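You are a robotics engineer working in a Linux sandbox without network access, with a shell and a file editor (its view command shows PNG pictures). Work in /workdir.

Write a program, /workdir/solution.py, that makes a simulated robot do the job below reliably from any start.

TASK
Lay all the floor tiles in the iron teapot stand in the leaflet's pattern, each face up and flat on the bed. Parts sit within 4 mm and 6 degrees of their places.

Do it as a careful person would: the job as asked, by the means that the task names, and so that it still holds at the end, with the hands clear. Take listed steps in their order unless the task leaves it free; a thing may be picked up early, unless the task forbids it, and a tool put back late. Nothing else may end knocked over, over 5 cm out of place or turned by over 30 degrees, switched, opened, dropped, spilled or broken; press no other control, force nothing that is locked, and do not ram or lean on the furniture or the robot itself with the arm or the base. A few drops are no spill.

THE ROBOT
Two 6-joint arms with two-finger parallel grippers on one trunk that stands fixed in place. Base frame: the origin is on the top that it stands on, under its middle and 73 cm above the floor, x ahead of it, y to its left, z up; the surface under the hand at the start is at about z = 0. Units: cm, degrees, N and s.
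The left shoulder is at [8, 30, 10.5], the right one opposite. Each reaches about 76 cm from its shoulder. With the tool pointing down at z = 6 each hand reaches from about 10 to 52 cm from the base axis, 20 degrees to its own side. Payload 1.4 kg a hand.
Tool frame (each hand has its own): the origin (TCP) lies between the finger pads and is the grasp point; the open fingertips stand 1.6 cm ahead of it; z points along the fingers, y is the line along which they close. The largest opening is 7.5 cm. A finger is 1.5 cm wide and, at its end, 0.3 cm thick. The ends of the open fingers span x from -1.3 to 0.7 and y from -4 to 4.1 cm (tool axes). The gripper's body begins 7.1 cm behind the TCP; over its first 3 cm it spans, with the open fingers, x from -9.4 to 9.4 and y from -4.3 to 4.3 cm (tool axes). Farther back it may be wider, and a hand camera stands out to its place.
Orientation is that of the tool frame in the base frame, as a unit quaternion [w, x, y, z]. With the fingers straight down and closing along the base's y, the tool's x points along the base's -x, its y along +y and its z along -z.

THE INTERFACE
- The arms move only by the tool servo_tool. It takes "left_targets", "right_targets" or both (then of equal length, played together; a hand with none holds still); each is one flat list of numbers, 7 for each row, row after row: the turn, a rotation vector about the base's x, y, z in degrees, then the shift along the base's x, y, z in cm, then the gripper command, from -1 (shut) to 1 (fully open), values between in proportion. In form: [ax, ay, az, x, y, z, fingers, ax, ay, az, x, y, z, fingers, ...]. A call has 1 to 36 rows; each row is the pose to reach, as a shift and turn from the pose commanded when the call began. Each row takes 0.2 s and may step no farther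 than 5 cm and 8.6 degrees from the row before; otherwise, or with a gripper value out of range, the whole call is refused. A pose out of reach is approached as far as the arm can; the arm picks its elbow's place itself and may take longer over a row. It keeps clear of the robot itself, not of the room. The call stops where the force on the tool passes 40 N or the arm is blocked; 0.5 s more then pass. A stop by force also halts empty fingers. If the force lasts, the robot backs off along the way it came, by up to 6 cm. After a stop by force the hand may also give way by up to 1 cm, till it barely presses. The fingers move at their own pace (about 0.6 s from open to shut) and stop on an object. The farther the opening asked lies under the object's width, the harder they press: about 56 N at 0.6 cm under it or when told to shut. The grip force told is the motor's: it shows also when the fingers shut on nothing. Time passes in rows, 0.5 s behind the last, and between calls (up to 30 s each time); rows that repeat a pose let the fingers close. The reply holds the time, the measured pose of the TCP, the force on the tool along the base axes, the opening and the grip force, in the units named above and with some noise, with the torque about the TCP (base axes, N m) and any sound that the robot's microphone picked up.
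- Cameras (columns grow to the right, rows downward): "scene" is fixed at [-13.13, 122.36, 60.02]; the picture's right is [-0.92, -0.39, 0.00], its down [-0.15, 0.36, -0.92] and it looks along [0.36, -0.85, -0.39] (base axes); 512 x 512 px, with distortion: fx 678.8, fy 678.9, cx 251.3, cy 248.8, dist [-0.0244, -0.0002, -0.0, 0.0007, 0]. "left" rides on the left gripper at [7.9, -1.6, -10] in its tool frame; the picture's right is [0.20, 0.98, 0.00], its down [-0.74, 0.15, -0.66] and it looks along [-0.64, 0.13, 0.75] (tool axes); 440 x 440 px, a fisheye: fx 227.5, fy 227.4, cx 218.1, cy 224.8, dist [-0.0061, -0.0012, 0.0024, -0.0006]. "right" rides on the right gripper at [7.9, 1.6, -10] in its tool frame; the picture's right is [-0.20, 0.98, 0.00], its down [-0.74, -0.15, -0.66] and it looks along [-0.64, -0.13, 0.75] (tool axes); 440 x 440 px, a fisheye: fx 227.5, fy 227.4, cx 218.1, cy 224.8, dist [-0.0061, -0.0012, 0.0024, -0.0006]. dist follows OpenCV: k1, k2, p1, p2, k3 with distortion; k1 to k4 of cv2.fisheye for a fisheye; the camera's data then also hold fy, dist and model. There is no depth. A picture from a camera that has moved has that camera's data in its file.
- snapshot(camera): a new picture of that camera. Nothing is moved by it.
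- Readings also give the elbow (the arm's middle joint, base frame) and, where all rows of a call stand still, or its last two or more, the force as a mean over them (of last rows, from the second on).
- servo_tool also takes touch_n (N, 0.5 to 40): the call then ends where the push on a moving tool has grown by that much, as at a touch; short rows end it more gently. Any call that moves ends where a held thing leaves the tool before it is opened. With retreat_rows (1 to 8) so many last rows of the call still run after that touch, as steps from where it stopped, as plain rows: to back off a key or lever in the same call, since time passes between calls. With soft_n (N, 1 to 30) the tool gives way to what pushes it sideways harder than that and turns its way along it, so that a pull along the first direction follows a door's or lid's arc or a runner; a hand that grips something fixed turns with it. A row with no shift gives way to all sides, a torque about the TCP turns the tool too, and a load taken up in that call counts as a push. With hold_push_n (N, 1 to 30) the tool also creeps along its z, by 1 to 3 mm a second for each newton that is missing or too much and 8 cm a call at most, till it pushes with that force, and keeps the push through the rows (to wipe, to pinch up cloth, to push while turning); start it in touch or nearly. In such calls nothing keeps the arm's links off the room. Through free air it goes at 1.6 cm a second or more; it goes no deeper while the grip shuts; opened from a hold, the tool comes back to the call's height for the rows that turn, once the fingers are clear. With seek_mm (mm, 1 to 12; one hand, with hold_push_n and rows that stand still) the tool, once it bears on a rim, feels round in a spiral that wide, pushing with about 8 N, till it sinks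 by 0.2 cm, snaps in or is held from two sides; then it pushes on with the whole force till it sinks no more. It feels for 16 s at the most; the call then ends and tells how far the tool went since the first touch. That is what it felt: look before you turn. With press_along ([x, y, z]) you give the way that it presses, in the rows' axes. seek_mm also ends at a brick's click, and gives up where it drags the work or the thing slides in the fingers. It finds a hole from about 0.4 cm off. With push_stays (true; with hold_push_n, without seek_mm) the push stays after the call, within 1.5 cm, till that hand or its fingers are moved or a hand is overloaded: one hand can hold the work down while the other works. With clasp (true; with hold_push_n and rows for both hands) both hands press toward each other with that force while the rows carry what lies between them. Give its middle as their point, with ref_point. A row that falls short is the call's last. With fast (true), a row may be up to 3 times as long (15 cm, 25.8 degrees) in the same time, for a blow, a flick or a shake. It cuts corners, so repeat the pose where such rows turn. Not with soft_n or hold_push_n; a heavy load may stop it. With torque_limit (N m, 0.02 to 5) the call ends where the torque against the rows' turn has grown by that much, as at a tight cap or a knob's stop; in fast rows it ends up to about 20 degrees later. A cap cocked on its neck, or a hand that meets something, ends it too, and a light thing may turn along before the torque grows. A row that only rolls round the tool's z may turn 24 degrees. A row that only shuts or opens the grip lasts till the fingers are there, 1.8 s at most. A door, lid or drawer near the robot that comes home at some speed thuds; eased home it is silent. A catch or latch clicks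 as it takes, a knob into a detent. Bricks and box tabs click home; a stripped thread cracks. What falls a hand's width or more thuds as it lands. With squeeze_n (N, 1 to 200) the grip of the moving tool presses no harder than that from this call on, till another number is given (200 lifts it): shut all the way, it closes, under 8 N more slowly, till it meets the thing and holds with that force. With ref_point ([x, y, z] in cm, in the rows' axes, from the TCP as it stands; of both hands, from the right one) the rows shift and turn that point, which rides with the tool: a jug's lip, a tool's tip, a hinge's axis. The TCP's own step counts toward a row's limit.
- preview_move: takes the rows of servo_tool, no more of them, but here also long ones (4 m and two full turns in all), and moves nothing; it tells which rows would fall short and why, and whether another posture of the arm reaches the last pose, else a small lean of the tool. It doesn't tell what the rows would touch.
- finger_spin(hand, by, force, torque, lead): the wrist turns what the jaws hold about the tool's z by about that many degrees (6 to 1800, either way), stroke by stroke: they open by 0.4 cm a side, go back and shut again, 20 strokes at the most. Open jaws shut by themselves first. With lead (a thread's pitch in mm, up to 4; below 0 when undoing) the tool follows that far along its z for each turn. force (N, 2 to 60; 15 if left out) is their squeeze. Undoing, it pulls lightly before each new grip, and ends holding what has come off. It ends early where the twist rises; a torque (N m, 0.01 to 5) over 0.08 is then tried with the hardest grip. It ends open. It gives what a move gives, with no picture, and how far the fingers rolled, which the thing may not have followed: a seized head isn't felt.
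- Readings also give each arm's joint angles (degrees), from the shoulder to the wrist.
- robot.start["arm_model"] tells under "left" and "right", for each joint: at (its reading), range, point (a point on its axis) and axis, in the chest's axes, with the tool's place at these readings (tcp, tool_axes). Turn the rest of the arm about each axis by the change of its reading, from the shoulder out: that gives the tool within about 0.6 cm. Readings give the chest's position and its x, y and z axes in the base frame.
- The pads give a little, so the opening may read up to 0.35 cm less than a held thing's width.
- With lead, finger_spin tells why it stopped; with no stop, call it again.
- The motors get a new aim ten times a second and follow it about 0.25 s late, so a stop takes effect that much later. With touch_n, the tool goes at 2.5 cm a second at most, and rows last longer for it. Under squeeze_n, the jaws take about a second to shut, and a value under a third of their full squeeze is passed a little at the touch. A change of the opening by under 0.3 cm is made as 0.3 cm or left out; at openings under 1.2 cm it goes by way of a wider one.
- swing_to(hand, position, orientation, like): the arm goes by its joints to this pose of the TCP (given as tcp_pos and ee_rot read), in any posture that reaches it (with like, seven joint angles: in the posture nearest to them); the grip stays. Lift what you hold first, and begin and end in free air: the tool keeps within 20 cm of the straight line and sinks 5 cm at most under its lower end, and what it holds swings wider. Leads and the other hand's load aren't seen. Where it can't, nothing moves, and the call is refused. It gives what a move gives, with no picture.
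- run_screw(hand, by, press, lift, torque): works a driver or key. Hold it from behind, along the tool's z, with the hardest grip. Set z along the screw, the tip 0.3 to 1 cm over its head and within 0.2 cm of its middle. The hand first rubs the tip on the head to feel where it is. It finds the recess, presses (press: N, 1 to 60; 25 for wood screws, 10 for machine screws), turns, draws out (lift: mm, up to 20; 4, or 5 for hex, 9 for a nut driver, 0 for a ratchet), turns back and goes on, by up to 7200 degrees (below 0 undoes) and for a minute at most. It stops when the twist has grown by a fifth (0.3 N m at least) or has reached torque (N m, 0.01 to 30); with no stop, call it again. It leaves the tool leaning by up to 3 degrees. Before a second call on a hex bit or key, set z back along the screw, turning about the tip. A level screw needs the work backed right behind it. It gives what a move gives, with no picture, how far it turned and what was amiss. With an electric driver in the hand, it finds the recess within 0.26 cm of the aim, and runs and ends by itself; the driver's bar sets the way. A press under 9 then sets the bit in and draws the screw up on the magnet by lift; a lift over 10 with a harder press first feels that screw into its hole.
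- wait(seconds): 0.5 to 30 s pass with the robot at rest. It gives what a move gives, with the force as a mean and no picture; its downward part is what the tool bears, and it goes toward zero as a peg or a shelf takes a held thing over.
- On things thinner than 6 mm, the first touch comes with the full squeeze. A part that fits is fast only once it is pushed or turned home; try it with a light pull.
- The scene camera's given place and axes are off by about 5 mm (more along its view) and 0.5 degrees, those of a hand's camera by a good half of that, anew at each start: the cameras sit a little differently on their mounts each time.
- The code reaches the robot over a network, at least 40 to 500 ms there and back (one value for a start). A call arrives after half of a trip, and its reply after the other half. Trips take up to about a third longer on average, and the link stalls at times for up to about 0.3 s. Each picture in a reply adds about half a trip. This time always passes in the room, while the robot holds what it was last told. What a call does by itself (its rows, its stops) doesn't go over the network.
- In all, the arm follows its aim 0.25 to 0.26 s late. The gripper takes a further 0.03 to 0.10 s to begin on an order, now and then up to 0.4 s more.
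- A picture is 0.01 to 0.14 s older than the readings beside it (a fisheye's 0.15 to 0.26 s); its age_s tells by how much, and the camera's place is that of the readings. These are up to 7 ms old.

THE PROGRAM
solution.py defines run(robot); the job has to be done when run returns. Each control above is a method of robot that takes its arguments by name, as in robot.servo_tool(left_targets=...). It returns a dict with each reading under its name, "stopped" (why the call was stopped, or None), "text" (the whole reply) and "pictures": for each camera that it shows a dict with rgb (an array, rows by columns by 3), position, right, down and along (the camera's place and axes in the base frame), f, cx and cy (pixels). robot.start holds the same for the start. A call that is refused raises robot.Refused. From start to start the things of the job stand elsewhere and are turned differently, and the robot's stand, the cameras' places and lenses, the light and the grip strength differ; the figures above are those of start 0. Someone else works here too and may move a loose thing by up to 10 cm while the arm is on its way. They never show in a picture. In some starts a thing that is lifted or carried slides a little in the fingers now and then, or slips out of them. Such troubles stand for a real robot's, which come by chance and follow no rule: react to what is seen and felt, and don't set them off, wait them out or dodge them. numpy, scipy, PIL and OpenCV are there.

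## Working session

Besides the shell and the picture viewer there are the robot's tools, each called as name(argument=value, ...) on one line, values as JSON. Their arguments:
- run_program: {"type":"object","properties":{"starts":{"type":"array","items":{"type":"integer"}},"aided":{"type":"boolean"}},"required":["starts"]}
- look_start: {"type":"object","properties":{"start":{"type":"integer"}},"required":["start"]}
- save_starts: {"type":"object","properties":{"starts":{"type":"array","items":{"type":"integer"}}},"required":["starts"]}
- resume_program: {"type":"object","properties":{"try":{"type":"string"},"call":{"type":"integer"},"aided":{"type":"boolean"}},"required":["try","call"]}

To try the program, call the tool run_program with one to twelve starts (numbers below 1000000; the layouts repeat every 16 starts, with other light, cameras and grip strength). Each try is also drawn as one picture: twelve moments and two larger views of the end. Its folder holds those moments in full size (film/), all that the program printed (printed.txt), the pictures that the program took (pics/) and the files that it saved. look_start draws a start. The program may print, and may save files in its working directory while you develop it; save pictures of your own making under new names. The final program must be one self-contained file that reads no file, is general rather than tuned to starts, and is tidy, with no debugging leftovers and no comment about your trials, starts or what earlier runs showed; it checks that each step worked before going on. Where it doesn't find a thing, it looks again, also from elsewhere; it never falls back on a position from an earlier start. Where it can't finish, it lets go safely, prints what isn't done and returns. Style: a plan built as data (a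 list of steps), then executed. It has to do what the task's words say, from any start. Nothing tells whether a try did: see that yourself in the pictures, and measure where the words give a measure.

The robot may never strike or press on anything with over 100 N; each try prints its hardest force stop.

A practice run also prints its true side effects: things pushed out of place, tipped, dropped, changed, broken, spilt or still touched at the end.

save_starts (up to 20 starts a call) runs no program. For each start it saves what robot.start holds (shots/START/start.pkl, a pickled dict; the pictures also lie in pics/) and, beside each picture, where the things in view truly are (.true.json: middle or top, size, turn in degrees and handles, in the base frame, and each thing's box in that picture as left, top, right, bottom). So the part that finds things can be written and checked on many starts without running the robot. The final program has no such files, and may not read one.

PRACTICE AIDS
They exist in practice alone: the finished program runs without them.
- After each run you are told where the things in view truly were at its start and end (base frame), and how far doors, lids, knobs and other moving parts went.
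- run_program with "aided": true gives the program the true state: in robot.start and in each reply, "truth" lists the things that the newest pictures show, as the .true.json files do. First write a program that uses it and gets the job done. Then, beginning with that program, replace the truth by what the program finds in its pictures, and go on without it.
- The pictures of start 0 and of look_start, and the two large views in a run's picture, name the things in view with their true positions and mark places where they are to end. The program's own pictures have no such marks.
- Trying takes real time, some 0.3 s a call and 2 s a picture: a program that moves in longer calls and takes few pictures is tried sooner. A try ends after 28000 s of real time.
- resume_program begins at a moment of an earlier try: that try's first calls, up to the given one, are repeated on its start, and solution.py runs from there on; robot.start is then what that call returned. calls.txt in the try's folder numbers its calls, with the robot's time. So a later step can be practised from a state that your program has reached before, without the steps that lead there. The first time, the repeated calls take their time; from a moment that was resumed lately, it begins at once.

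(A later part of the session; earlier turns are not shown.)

```bash
cd /workdir && ls && wc -l src/*.py && cat build.sh
```

```text
__pycache__
a1.py
a10.py
a11.py
a12.py
a13.py
a14.py
a15.py
a16.py
a17.py
a18.py
a19.py
a2.py
a20.py
a21.py
a22.py
a23.py
a24.py
a25.py
a26.py
a27.py
a28.py
a29.py
a3.py
a30.py
a31.py
a32.py
a33.py
a34.py
a35.py
a36.py
a37.py
a38.py
a39.py
a4.py
a40.py
a41.py
a42.py
a43.py
a44.py
a45.py
a46.py
a47.py
a48.py
a49.py
a5.py
a50.py
a51.py
a52.py
a53.py
a54.py
a55.py
a56.py
a6.py
a7.py
a8.py
a9.py
at.py
build.sh
col.pkl
crops.py
dev_drop.py
dev_exp0.py
dev_exp1.py
dev_exp2.py
dev_exp3.py
dev_exp4.py
dev_film.py
dev_gather.py
dev_log.py
dev_near.py
dev_roll.py
dev_run.py
dev_state.py
dev_survey.py
e1.py
ed.py
ev.py
exp3.py
fing.pkl
ht.sh
kin.py
lib0.py
lines.py
maps.py
mkres.py
nb.py
o1.txt
o2.txt
ov.py
p1.py
p1.txt
p2.py
p2.txt
p3.py
p4.py
pics
prev.pkl
prevF.pkl
prevS.pkl
probe_base.py
pv.py
rows.py
rt.py
runs
shots
sj.py
sk.py
sk2.py
sk3.py
sol.py
sol_011.py
solution.py
src
src_011
src_015
src_016
src_018
src_019
src_020
src_024
src_028
src_031
src_033
start0
sup.py
t1.py
t2.py
t3.py
t4.py
t5.py
t6.py
t7.py
t8.py
t9.py
tr.py
v
vis0.py
vis1.py
   153 src/10_geometry.py
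   143 src/20_things.py
   180 src/30_arm.py
   261 src/40_vision.py
   453 src/50_world.py
   131 src/55_fallen.py
   277 src/60_motion.py
   357 src/70_choices.py
   520 src/80_skills.py
    41 src/90_plan.py
  2516 total
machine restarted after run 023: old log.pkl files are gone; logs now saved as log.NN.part
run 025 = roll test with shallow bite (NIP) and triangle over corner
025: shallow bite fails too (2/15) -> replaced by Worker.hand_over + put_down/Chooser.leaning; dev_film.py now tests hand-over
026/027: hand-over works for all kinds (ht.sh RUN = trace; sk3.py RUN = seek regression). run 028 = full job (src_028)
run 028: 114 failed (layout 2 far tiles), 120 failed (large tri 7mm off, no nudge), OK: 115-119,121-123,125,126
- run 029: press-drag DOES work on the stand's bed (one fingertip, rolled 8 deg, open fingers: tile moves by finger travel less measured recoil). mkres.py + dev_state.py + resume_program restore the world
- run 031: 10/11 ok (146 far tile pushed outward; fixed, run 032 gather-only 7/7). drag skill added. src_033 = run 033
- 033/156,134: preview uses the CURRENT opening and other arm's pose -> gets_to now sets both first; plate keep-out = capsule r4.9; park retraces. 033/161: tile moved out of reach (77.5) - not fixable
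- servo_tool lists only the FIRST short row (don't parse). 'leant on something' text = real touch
#!/bin/bash
# ./build.sh [dev files...]: sol.py = program only; solution.py = program + dev files
cd /workdir; cat src/*.py > sol.py; cat sol.py "$@" > solution.py; python -m py_compile solution.py
```

```bash
cd /workdir && cat src/30_arm.py
```

```text
# ------------------------------------------------------------------------------------ the arms

# The hand's frame lies between the fingertips. With the fingers down its z is up and its x points
# away from the camera; the fingers close along its y.
TCP_TO_HAND = shift([0.12, 0, 1.23]) @ turn(np.pi * Y)
WRIST_TO_HAND = shift([4.4, 0, 16.6]) @ TCP_TO_HAND
SHOULDER_OUT, UPPER_ARM, FOREARM, FOREARM_BEND, WRIST = 2.0, 26.4, 25.224, 13.76 * DEG, 7.41
JOINT_LOW = np.array([-145, -85, 24, -86, 5, -115]) * DEG
JOINT_HIGH = np.array([170, 115, 170, 86, 175, 115]) * DEG
SHOULDER, SIDEWAYS = np.eye(6)[1], np.eye(6)[[0, 3, 5]]  # the joints that make the last small moves
OPEN, SQUEEZE = 7.5, 15  # cm and N
# Cuts through a finger: height, least and greatest x, inner and outer y beyond half the opening.
FINGER = [(0.0, -0.59, 0.59, -0.05, 0.19), (2.7, -0.65, 2.91, 0.04, 0.64),
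          (6.77, -0.63, 6.41, 0.18, 2.35), (8.5, -0.73, 6.6, 0.18, 2.35)]


class Trouble(Exception):
    """A step did not go as planned."""


class NoWay(Trouble):
    """A move was not begun, for want of reach or room."""


def finger_cuts(opening, side):
    return np.array([[[x, side * (y + opening / 2), z] for x, y in product((x0, x1), (y0, y1))]
                     for z, x0, x1, y0, y1 in FINGER])


def loads(q):
    """The pull of the arm's own weight on each joint, roughly."""
    upper, fore, tool = np.sin(np.cumsum(q[1:4]) - [0, FOREARM_BEND, 0])
    return np.array([0, upper + 0.8 * fore + 0.2 * tool, fore + 0.3 * tool, tool, np.cos(q[4]), q[5]])


def stiction(q):
    """How far each joint's friction lets it trail its aim."""
    return ([0.35, 0.2, 0.2, 0.55, 0.55, 0.75] + abs(loads(q)) * [0, 0.85, 0.63, 0.9, 0, 0]) * DEG


def rocking(q, joints=1):
    """Postures to either side of q, nearer and nearer to it."""
    sizes = np.linspace(1.45, 0.6, 13) * (-1) ** np.arange(13)
    return q + sizes[:, None] * stiction(q) * [1, 1, -1, 1, 1, 1] * joints


class Arm:
    """One arm as its motors know it: kinematics, readings and the pose last commanded."""

    def __init__(self, robot, name, side):
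        self.robot, self.name, self.side = robot, name, side
        self.base = np.array([6.0, 30.0 * side, 10.49])
        self.read(robot.start)
        self.aim, self.adrift, self.ways = self.hand(self.joints), False, []
        self.grip, self.parked = OPEN, self.posture(-60 * DEG, 17, 12)
        picture = robot.start["pictures"][name]
        axes = Rotation.from_matrix(np.array([picture[axis] for axis in ("right", "down", "along")]).T)
        self.mount = inv(self.aim) @ pose(axes.as_matrix(), picture["position"])

    def links(self, q):
        """The frames of the shoulder, the elbow, the two wrist joints and the hand."""
        shoulder = (shift(self.base) @ turn(-self.side * q[0] * Z) @ shift(SHOULDER_OUT * X)
                    @ turn(q[1] * Y))
        elbow = shoulder @ shift(UPPER_ARM * Z) @ turn((q[2] - FOREARM_BEND) * Y)
        pitch = elbow @ shift(FOREARM * Z) @ turn((q[3] + FOREARM_BEND) * Y)
        wrist = pitch @ shift(WRIST * Z)
        hand = (wrist @ turn(self.side * (np.pi / 2 - q[4]) * X) @ turn(-self.side * q[5] * Z)
                @ WRIST_TO_HAND)
        return np.array([shoulder, elbow, pitch, wrist, hand])

    def hand(self, q):
        return self.links(q)[-1]

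    def solve(self, hand):
        """The joint angles for a pose of the hand; NaN where it is out of reach."""
        wrist = hand @ inv(WRIST_TO_HAND)
        x, y, z = wrist[:3, 3] - self.base
        heading = np.arctan2(y, x)
        local = turn(-heading * Z) @ wrist
        pitch = np.arctan2(local[0, 2], local[2, 2]) % (2 * np.pi)
        out, up = np.hypot(x, y) - SHOULDER_OUT - WRIST * np.sin(pitch), z - WRIST * np.cos(pitch)
        cosine = (out ** 2 + up ** 2 - UPPER_ARM ** 2 - FOREARM ** 2) / (2 * UPPER_ARM * FOREARM)
        if abs(cosine) > 1:
            return np.full(6, np.nan)
        bend = np.arccos(cosine)
        lift = np.arctan2(out, up) - np.arctan2(FOREARM * np.sin(bend), UPPER_ARM + FOREARM * cosine)
        return np.array([-self.side * heading, lift, bend + FOREARM_BEND,
                         pitch - lift - bend - FOREARM_BEND,
                         np.pi / 2 + self.side * np.arcsin(np.clip(local[1, 2], -1, 1)),
                         -self.side * np.arctan2(local[1, 0], local[1, 1])])

    def posture(self, heading, out, up, tilt=0.0, roll=0.0):
        """Joint angles by the first joint's angle, the wrist's reach and the fingertips' height."""
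        hand = level(*self.base[:2], -self.side * heading) @ shift([out, 0, up + 17.83])
        q = self.solve(hand @ turn((np.pi - tilt) * Y) @ WRIST_TO_HAND)
        return np.r_[q[:5], roll]

    def own_room(self, q):
        """How much nearer the camera and the wrist may come to the upper arm."""
        shoulder, _, _, wrist, hand = self.links(q)
        camera = (inv(shoulder) @ hand @ self.mount)[:2, 3]
        return min(norm(camera) - 7.3, apart(wrist, shift(self.base)) + 0.4 * max(hand[2, 3], 6) - 20.4)

    def read(self, reply):
        """Takes the joint angles from a reply, refined by its finer reading of the position."""
        q = np.delete(reply[f"{self.name}_joint angles"], 2) * DEG

        def tcp(change):
            return (self.hand(q + change) @ inv(TCP_TO_HAND))[:3, 3]
        rates = slope(tcp, 6)
        miss = reply[f"{self.name}_tcp_pos"] - tcp(0)
        self.joints = q + rates.T @ solve(rates @ rates.T + 400 * np.eye(3), miss)
        self.opening = reply[f"{self.name}_gripper_width"]

    @property
    def overbent(self):
        return self.joints[2] < FOREARM_BEND

    @property
    def is_parked(self):
        return abs(self.joints - self.parked).max() < 3 * DEG

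    def commanded(self):
        q = self.solve(self.aim)
        return self.joints if np.isnan(q).any() else q

    def drive(self):
        """Which way each joint is being driven, from -1 to 1."""
        return np.clip((self.commanded() - self.joints) / stiction(self.joints), -1, 1) ** 3

    def targets(self, hands):
        """Poses of the hand as rows for servo_tool."""
        start, turned, rows = self.aim @ inv(TCP_TO_HAND), np.zeros(3), []
        for hand in hands:
            tcp = hand @ inv(TCP_TO_HAND)
            least = untwist(tcp @ inv(start))[3:] / DEG
            turned = least - 360 * unit(least) * (norm(least - turned) > 180)
            rows += [*turned, *(tcp - start)[:3, 3], 2 * self.grip / OPEN - 1]
        return {f"{self.name}_targets": [float(value) for value in rows]}

    def balks_at(self, way, *onward):
        """Whether the robot, as it stands, would keep the arm from a way in order to spare itself."""
        hands = map(self.hand, [*way[::len(way) // 24 + 1], way[-1], *onward])
        try:
            return "would meet" in self.robot.preview_move(**self.targets(hands))["text"]
        except self.robot.Refused:
            return False

    def play(self, hands, **options):
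        """Takes the hand through these poses."""
        hands = [hand for ends in zip([self.aim, *hands], hands)
                 for hand in between(*ends, 4.7, 8.5 * DEG)]
        for part in (hands[first:first + 36] for first in range(0, len(hands), 36)):
            try:
                reply = self.robot.servo_tool(**self.targets(part), **options)
            except self.robot.Refused as refusal:
                raise Trouble(f"the {self.name} arm refused to move: {refusal}") from refusal
            was_overbent = self.overbent
            self.read(reply)
            self.aim = part[-1]
            if reply["stopped"] or "out of reach" in reply["text"] or self.overbent > was_overbent:
                self.aim, self.adrift = self.hand(self.joints), not reply["stopped"] or self.overbent
                raise Trouble(f"the {self.name} arm stopped: {reply['stopped'] or 'it fell short'}")

    def raise_elbow(self, q):
        """Brings an elbow that has snapped through the straight back up, in the posture q."""
        tcp = self.hand(q) @ inv(TCP_TO_HAND)
        self.read(self.robot.swing_to(
            hand=self.name, position=tcp[:3, 3].tolist(), like=np.insert(q / DEG, 2, 0).tolist(),
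            orientation=np.roll(Rotation.from_matrix(tcp[:3, :3]).as_quat(), 1).tolist()))
        self.aim = self.hand(q)

    def rock(self, q, joints=1):
        """Rocks joints about q, so that they don't stick short of it."""
        self.play([self.hand(end) for end in [q, *np.repeat(rocking(q, joints), 2, axis=0), q]])

    def set_fingers(self, opening):
        self.grip = float(np.clip(opening, 0, OPEN))
        self.play([self.aim] * 2, squeeze_n=SQUEEZE)
```

```bash
cd /workdir && cat src/60_motion.py
```

```text
# ------------------------------------------------------------------------------------ moving

TRAVEL_HEIGHT, BY_FOOT = 5.2, 15
ELBOW_ROOM = 29.3  # what a folded arm needs to turn round
DETOURS = [(34, 6), (26, 6), (21, 7), (18.5, 12), (26, 16)]  # the wrist's reach, the tips' height
# The arm as chains of balls: link, first and last centre in the link's frame, radius.
BALLS = [(0, (0, 0, 0), (0, 0, 26.4), 4.0), (1, (-5.8, 0, 1.4), (0, 0, 25.2), 3.8),
         (3, (0, 0, 0), (-6.6, 0, 0), 3.5), (4, (4.5, 0, 15), (4.5, 0, 11), 3.5),
         (4, (-1, 3, 9.6), (8.2, 3, 9.6), 1.4), (4, (-1, -3, 9.6), (8.2, -3, 9.6), 1.4),
         (4, (-7.8, -1.6, 11.2), (-7.8, 1.6, 11.2), 1.8)]


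def chain(first, last, radius):
    """Rows of centre and radius of balls that overlap along a line."""
    centres = np.linspace(first, last, int(norm(np.subtract(last, first)) / radius) + 2)
    return np.c_[centres, np.full(len(centres), radius)]


TRUNK = np.vstack([chain((-1.2, 0, 10.5), (-15.9, 0, 54.5), 2.5), chain((0, 0, 4), (0, 0, 8), 4.0), [0, 0, 1, 5.4],
                   *(chain((6, y, 1), (6, y, 6), 4.2) for y in (30, -30)),
                   *(chain((6, y - 7, 1), (6, y + 7, 1), 4.9) for y in (30, -30))])


def above(arm, hand):
    """The pose over this one in which a hand travels; higher far out, where the arm sags."""
    out = (hand[:3, 3] - arm.base) * [1, 1, 0]
    far = max(0, norm(out) - 42)
    return shift(max(TRAVEL_HEIGHT + 0.06 * far - hand[2, 3], 2) * Z - 0.025 * far * unit(out)) @ hand


class Mover:
    """Moves the hands to true poses, clear of everything that is known."""

    def __init__(self, world):
        self.world = world

    def other(self, arm):
        return next(other for other in self.world.arms if other is not arm)

    def joints_for(self, arm, target):
        """The joint angles that truly bring a hand to the pose, or None."""
        q = arm.solve(target)
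        for _ in range(3):
            if not np.isnan(q).any():
                q = arm.solve(target @ inv(self.world.hand(arm, q)) @ arm.hand(q))
        return q if np.all((JOINT_LOW <= q) & (q <= JOINT_HIGH)) else None

    def balls(self, arm, q):
        links = [*arm.links(q)[:4], self.world.hand(arm, q)]
        return np.vstack([chain(*apply(links[link], np.array(ends)), radius)
                          for link, *ends, radius in BALLS])

    def gauge(self, arm, ignore=()):
        """A function of joint angles and opening that tells how much room the arm has to spare."""
        world, other = self.world, self.other(arm)
        round_ones = np.vstack([TRUNK, self.balls(other, other.parked) + [0, 0, 0, 0.5]])
        solids = [(np.array([[0, 0, 1, 0]]), 0.1)]
        load = [apply(inv(world.hand(arm)) @ world.pose(tile), tile.kind.corners)
                for tile in world.tiles if tile.bearer is arm and tile not in ignore]
        for thing in world.things:
            if thing not in ignore and thing.bearer is not arm:
                shapes = STAND_SOLIDS if thing.kind is STAND else [thing.kind.solid]
                solids += [(planes @ inv(world.pose(thing)), 0.15) for planes in shapes]
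        if world.leaflet is not None:
            bases = apply(inv(world.leaflet), np.array([arm.base, other.base]))
            wall = np.array([[0, -1, 0, max(*LEAFLET[:, 1], *bases[:, 1] + ELBOW_ROOM)]])
            solids += [(planes @ inv(world.leaflet), 0.6) for planes in (faces(LEAFLET), wall)]

        def room(q, opening):
            if q is None:
                return -np.inf
            cuts = np.hstack([finger_cuts(opening, side) for side in (1, -1)])
            tips = np.vstack([*cuts, *(cuts[1:] + cuts[:-1]) / 2, *load])
            tips, own = apply(world.hand(arm, q), tips), self.balls(arm, q)
            balls = np.vstack([own[4:] + [0, 0, 0, 0.7], np.c_[tips, 0 * tips[:, 0]]])
            centres, radii = balls[:, :3], balls[:, 3]
            by_robot = (norm(round_ones[:, None, :3] - centres, axis=2) - round_ones[:, 3:] - radii).min()
            by_things = min((outside(planes, centres) - radii).min() - margin for planes, margin in solids)
            by_upper_arm = norm(tips[:, None] - own[:6, :3], axis=2).min() - 6
            return min(by_robot, 2 * by_robot, by_things, by_upper_arm, 2 * arm.own_room(q))
        return room

    def sweep(self, arm, start, end):
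        """Joint angles along the way between two postures, the fingertips changing height evenly."""
        way = np.linspace(start, end, int(abs(end - start).sum() / (2.5 * DEG)) + 2)
        heights = np.array([arm.hand(q)[2, 3] for q in way])
        humps = heights - np.linspace(heights[0], heights[-1], len(way))
        return np.array([q + self.by_shoulder(arm, q, hump) for q, hump in zip(way, humps)])

    def follow(self, arm, way):
        """Plays as few of these closely spaced postures as the limit on a row allows."""
        rows, hands = [arm.aim], [arm.hand(q) for q in way]
        for hand, ahead in zip(hands, hands[1:]):
            step = untwist(inv(rows[-1]) @ ahead)
            if norm(step[:3]) > 3.5 or norm(step[3:]) > 8 * DEG:
                rows.append(hand)
        arm.play(rows[1:] + [hands[-1]] * 3)

    def routes(self, arm, end):
        """The ways to a posture that have room: the simplest first, the tight ones last."""
        start, gauge, tight = arm.commanded(), self.gauge(arm), {}

        def room(q):
            return gauge(q + stiction(q) * SHOULDER, min(max(arm.grip, arm.opening), OPEN))
        enough = min(0.3, room(start) - 0.3, room(end) - 0.3)
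        for stops in [[], *([arm.posture(q[0], out, up, roll=q[5]) for q in (start, end)]
                            for out, up in DETOURS)]:
            stops = [start, *stops, end]
            way = np.vstack([self.sweep(arm, a, b) for a, b in zip(stops, stops[1:])])
            least = min(map(room, way))
            if least >= enough:
                yield way
            elif least >= -0.5:
                tight[-least] = way
        yield from map(tight.get, sorted(tight))

    def gets_to(self, arm, opening, *hands):
        """Whether a hand can come down to the first of these poses and pass through the others.

        The other arm is parked and the fingers are set to the opening, for the robot to judge by.
        """
        self.park(self.other(arm))
        if arm.grip != opening:
            arm.set_fingers(opening)
        try:
            end, *onward = (self.reach(arm, hand) for hand in (above(arm, hands[0]), *hands))
        except NoWay:
            return False
        onward = [*rocking(onward[0])[:2], *onward]
        return not all(arm.balks_at(way, *onward) for way in islice(self.routes(arm, end), 2))

    def swing(self, arm, end):
        for way in self.routes(arm, end):
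            if not arm.balks_at(way):
                arm.ways.append(way)
                return self.follow(arm, way)
        raise NoWay(f"the {arm.name} arm has no free way")

    def reach(self, arm, target):
        q = self.joints_for(arm, target)
        if q is None:
            raise NoWay(f"a pose is out of the {arm.name} arm's reach")
        return q

    def travel(self, arm, target):
        """Brings a hand to a pose in free air, with the other arm out of the way."""
        self.park(self.other(arm))
        self.swing(arm, self.reach(arm, target))

    def retreat(self, arm, end):
        """Swings an arm to a posture; where it has no free way, it first backs out as it came."""
        while arm.ways:
            try:
                return self.swing(arm, end)
            except NoWay:
                self.follow(arm, arm.ways.pop()[::-1])
        return self.swing(arm, end)

    def park(self, arm):
        if not arm.is_parked:
            self.rise(arm)
            self.retreat(arm, arm.parked)
            arm.ways.clear()

    def find_aim(self, arm, q):
        """Learns where the motors really aim, from where the hand comes to rest in free air."""
        for _ in range(2):
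            arm.rock(q)
            arm.aim, arm.adrift = arm.hand(arm.joints), False

    def regain(self, arm):
        """Takes charge again of an arm that fell short of its aim."""
        if arm.overbent:
            q = np.maximum(arm.commanded(), JOINT_LOW + 6 * DEG * np.eye(6)[2])
            arm.raise_elbow(q + self.by_shoulder(arm, q, arm.hand(q)[2, 3] - 12))
        self.park(self.other(arm))
        self.retreat(arm, arm.posture(0, 28, 12))
        self.find_aim(arm, arm.commanded())

    def glide(self, arm, end, pace=1.0):
        """Moves the commanded pose straight to its end, by the pace in each row."""
        arm.play(between(arm.aim, end, pace, 5 * DEG) + [end] * 2)

    def trail(self, arm, way):
        """Follows joint angles closely, by leading each moving joint by what it will trail."""
        lead = 0.8 * stiction(arm.joints) * np.clip((way[-1] - arm.joints) / (0.3 * DEG), -1, 1)
        arm.play([arm.hand(q + lead) for q in [*way, way[-1]]])

    def by_shoulder(self, arm, q, down):
        """The turn of the shoulder that lowers a hand by so much."""
        return SHOULDER * down / (apart(arm.hand(q), shift(arm.base)) - SHOULDER_OUT)

    def lowered(self, arm, q, down):
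        """The posture with the hand so much lower: by the shoulder alone, unless close to its foot."""
        hand = arm.hand(q)
        if apart(hand, shift(arm.base)) < BY_FOOT:
            return arm.solve(shift(-down * Z) @ hand)
        return q + self.by_shoulder(arm, q, down)

    def sink(self, arm, down):
        """Lowers a hand till it is borne. Friction holds the joints that take no part in this."""
        q = arm.commanded() + stiction(arm.joints) * SHOULDER
        arm.play([arm.hand(self.lowered(arm, q, part)) for part in np.linspace(0, down, 5)])
        for _ in range(5):
            before = arm.joints[1]
            q[1] = before + 1.3 * stiction(q)[1] + 0.45 * DEG
            arm.play([arm.hand(q)])
            if arm.joints[1] - before < 0.15 * DEG:
                return

    def alight(self, arm, target):
        """Sets a hand, or what it holds, gently down on the table."""
        q = self.lowered(arm, self.reach(arm, target), -1.6)
        self.glide(arm, arm.hand(q))
        arm.rock(q)
        self.sink(arm, 2.2)
        arm.play([arm.hand(arm.joints - 0.1 * stiction(arm.joints) * SHOULDER)])

    def unload(self, arm):
        """Raises a hand just off what bears it."""
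        start, q = arm.joints, arm.commanded()
        for lead in np.arange(0.7, 2.0, 0.13):
            q[1] = (start - lead * stiction(start) - self.by_shoulder(arm, start, 0.2))[1]
            arm.play([arm.hand(q)])
            if (arm.hand(arm.joints) - arm.hand(start))[2, 3] > 0.2:
                return

    def slide(self, arm, frame, goal):
        """Moves a frame that rides with a hand sideways to its goal; friction holds the height."""
        q, riding = arm.joints, inv(self.world.hand(arm)) @ frame

        def miss(change):
            return flatten(inv(goal) @ self.world.hand(arm, arm.joints + change @ SIDEWAYS) @ riding)
        for gain in (1.0, 0.8, 0.8):
            left = miss(np.zeros(3))
            if norm(left * [1, 1, 4]) < 0.05:
                return
            q = q - gain * solve(slope(miss, 3), left) @ SIDEWAYS
            arm.rock(q, (1, 0, 0, 1, 1, 1))

    def shove(self, arm, stroke):
        """Moves a hand along a stroke against something heavy, leading it by ever more."""
        start, along = self.world.hand(arm), unit(stroke)
        for _ in range(35):
            gone = (self.world.hand(arm) - start)[:3, 3] @ along
            if gone > norm(stroke) or apart(arm.aim, arm.hand(arm.joints)) > 12:
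                return
            q = self.reach(arm, shift((gone + 0.6) * along - 0.03 * Z) @ start)
            arm.play([arm.hand(arm.commanded() + q - arm.joints)])

    def lift_off(self, arm):
        """Lifts a hand, at first by the shoulder alone, to the height at which it travels."""
        q = self.joints_for(arm, above(arm, self.world.hand(arm)))
        start = arm.joints - stiction(arm.joints) * SHOULDER
        arm.play([arm.hand(self.lowered(arm, start, -up)) for up in (0, 0, 0.3, 0.6, 0.9, 1.2, 1.2)])
        self.glide(arm, arm.hand(start - self.by_shoulder(arm, start, 4.5) if q is None
                                 else q - stiction(q) * SHOULDER))

    def rise(self, arm):
        if self.world.hand(arm)[2, 3] < TRAVEL_HEIGHT - 0.7:
            self.lift_off(arm)

    def settle(self, arm, q, across, up, limit=0.55):
        """Brings a hand to rest within these distances of a posture, if friction allows."""
        self.glide(arm, arm.hand(q))
        miss = np.zeros(6)
        for leniency in np.linspace(1, 2, 8):
            arm.rock(q)
            before, miss = miss, untwist(inv(arm.aim) @ arm.hand(arm.joints))
            if min(norm(before[:3]), norm(miss[:3])) > limit:
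                arm.adrift = True
                raise Trouble(f"the {arm.name} hand doesn't get to its place")
            arm.aim = arm.aim @ twist(miss * 0.7 / max(1, norm(miss[:3]) / 0.5))
            if norm(miss[:2]) < leniency * across and abs(miss[2]) < leniency * up:
                return
```

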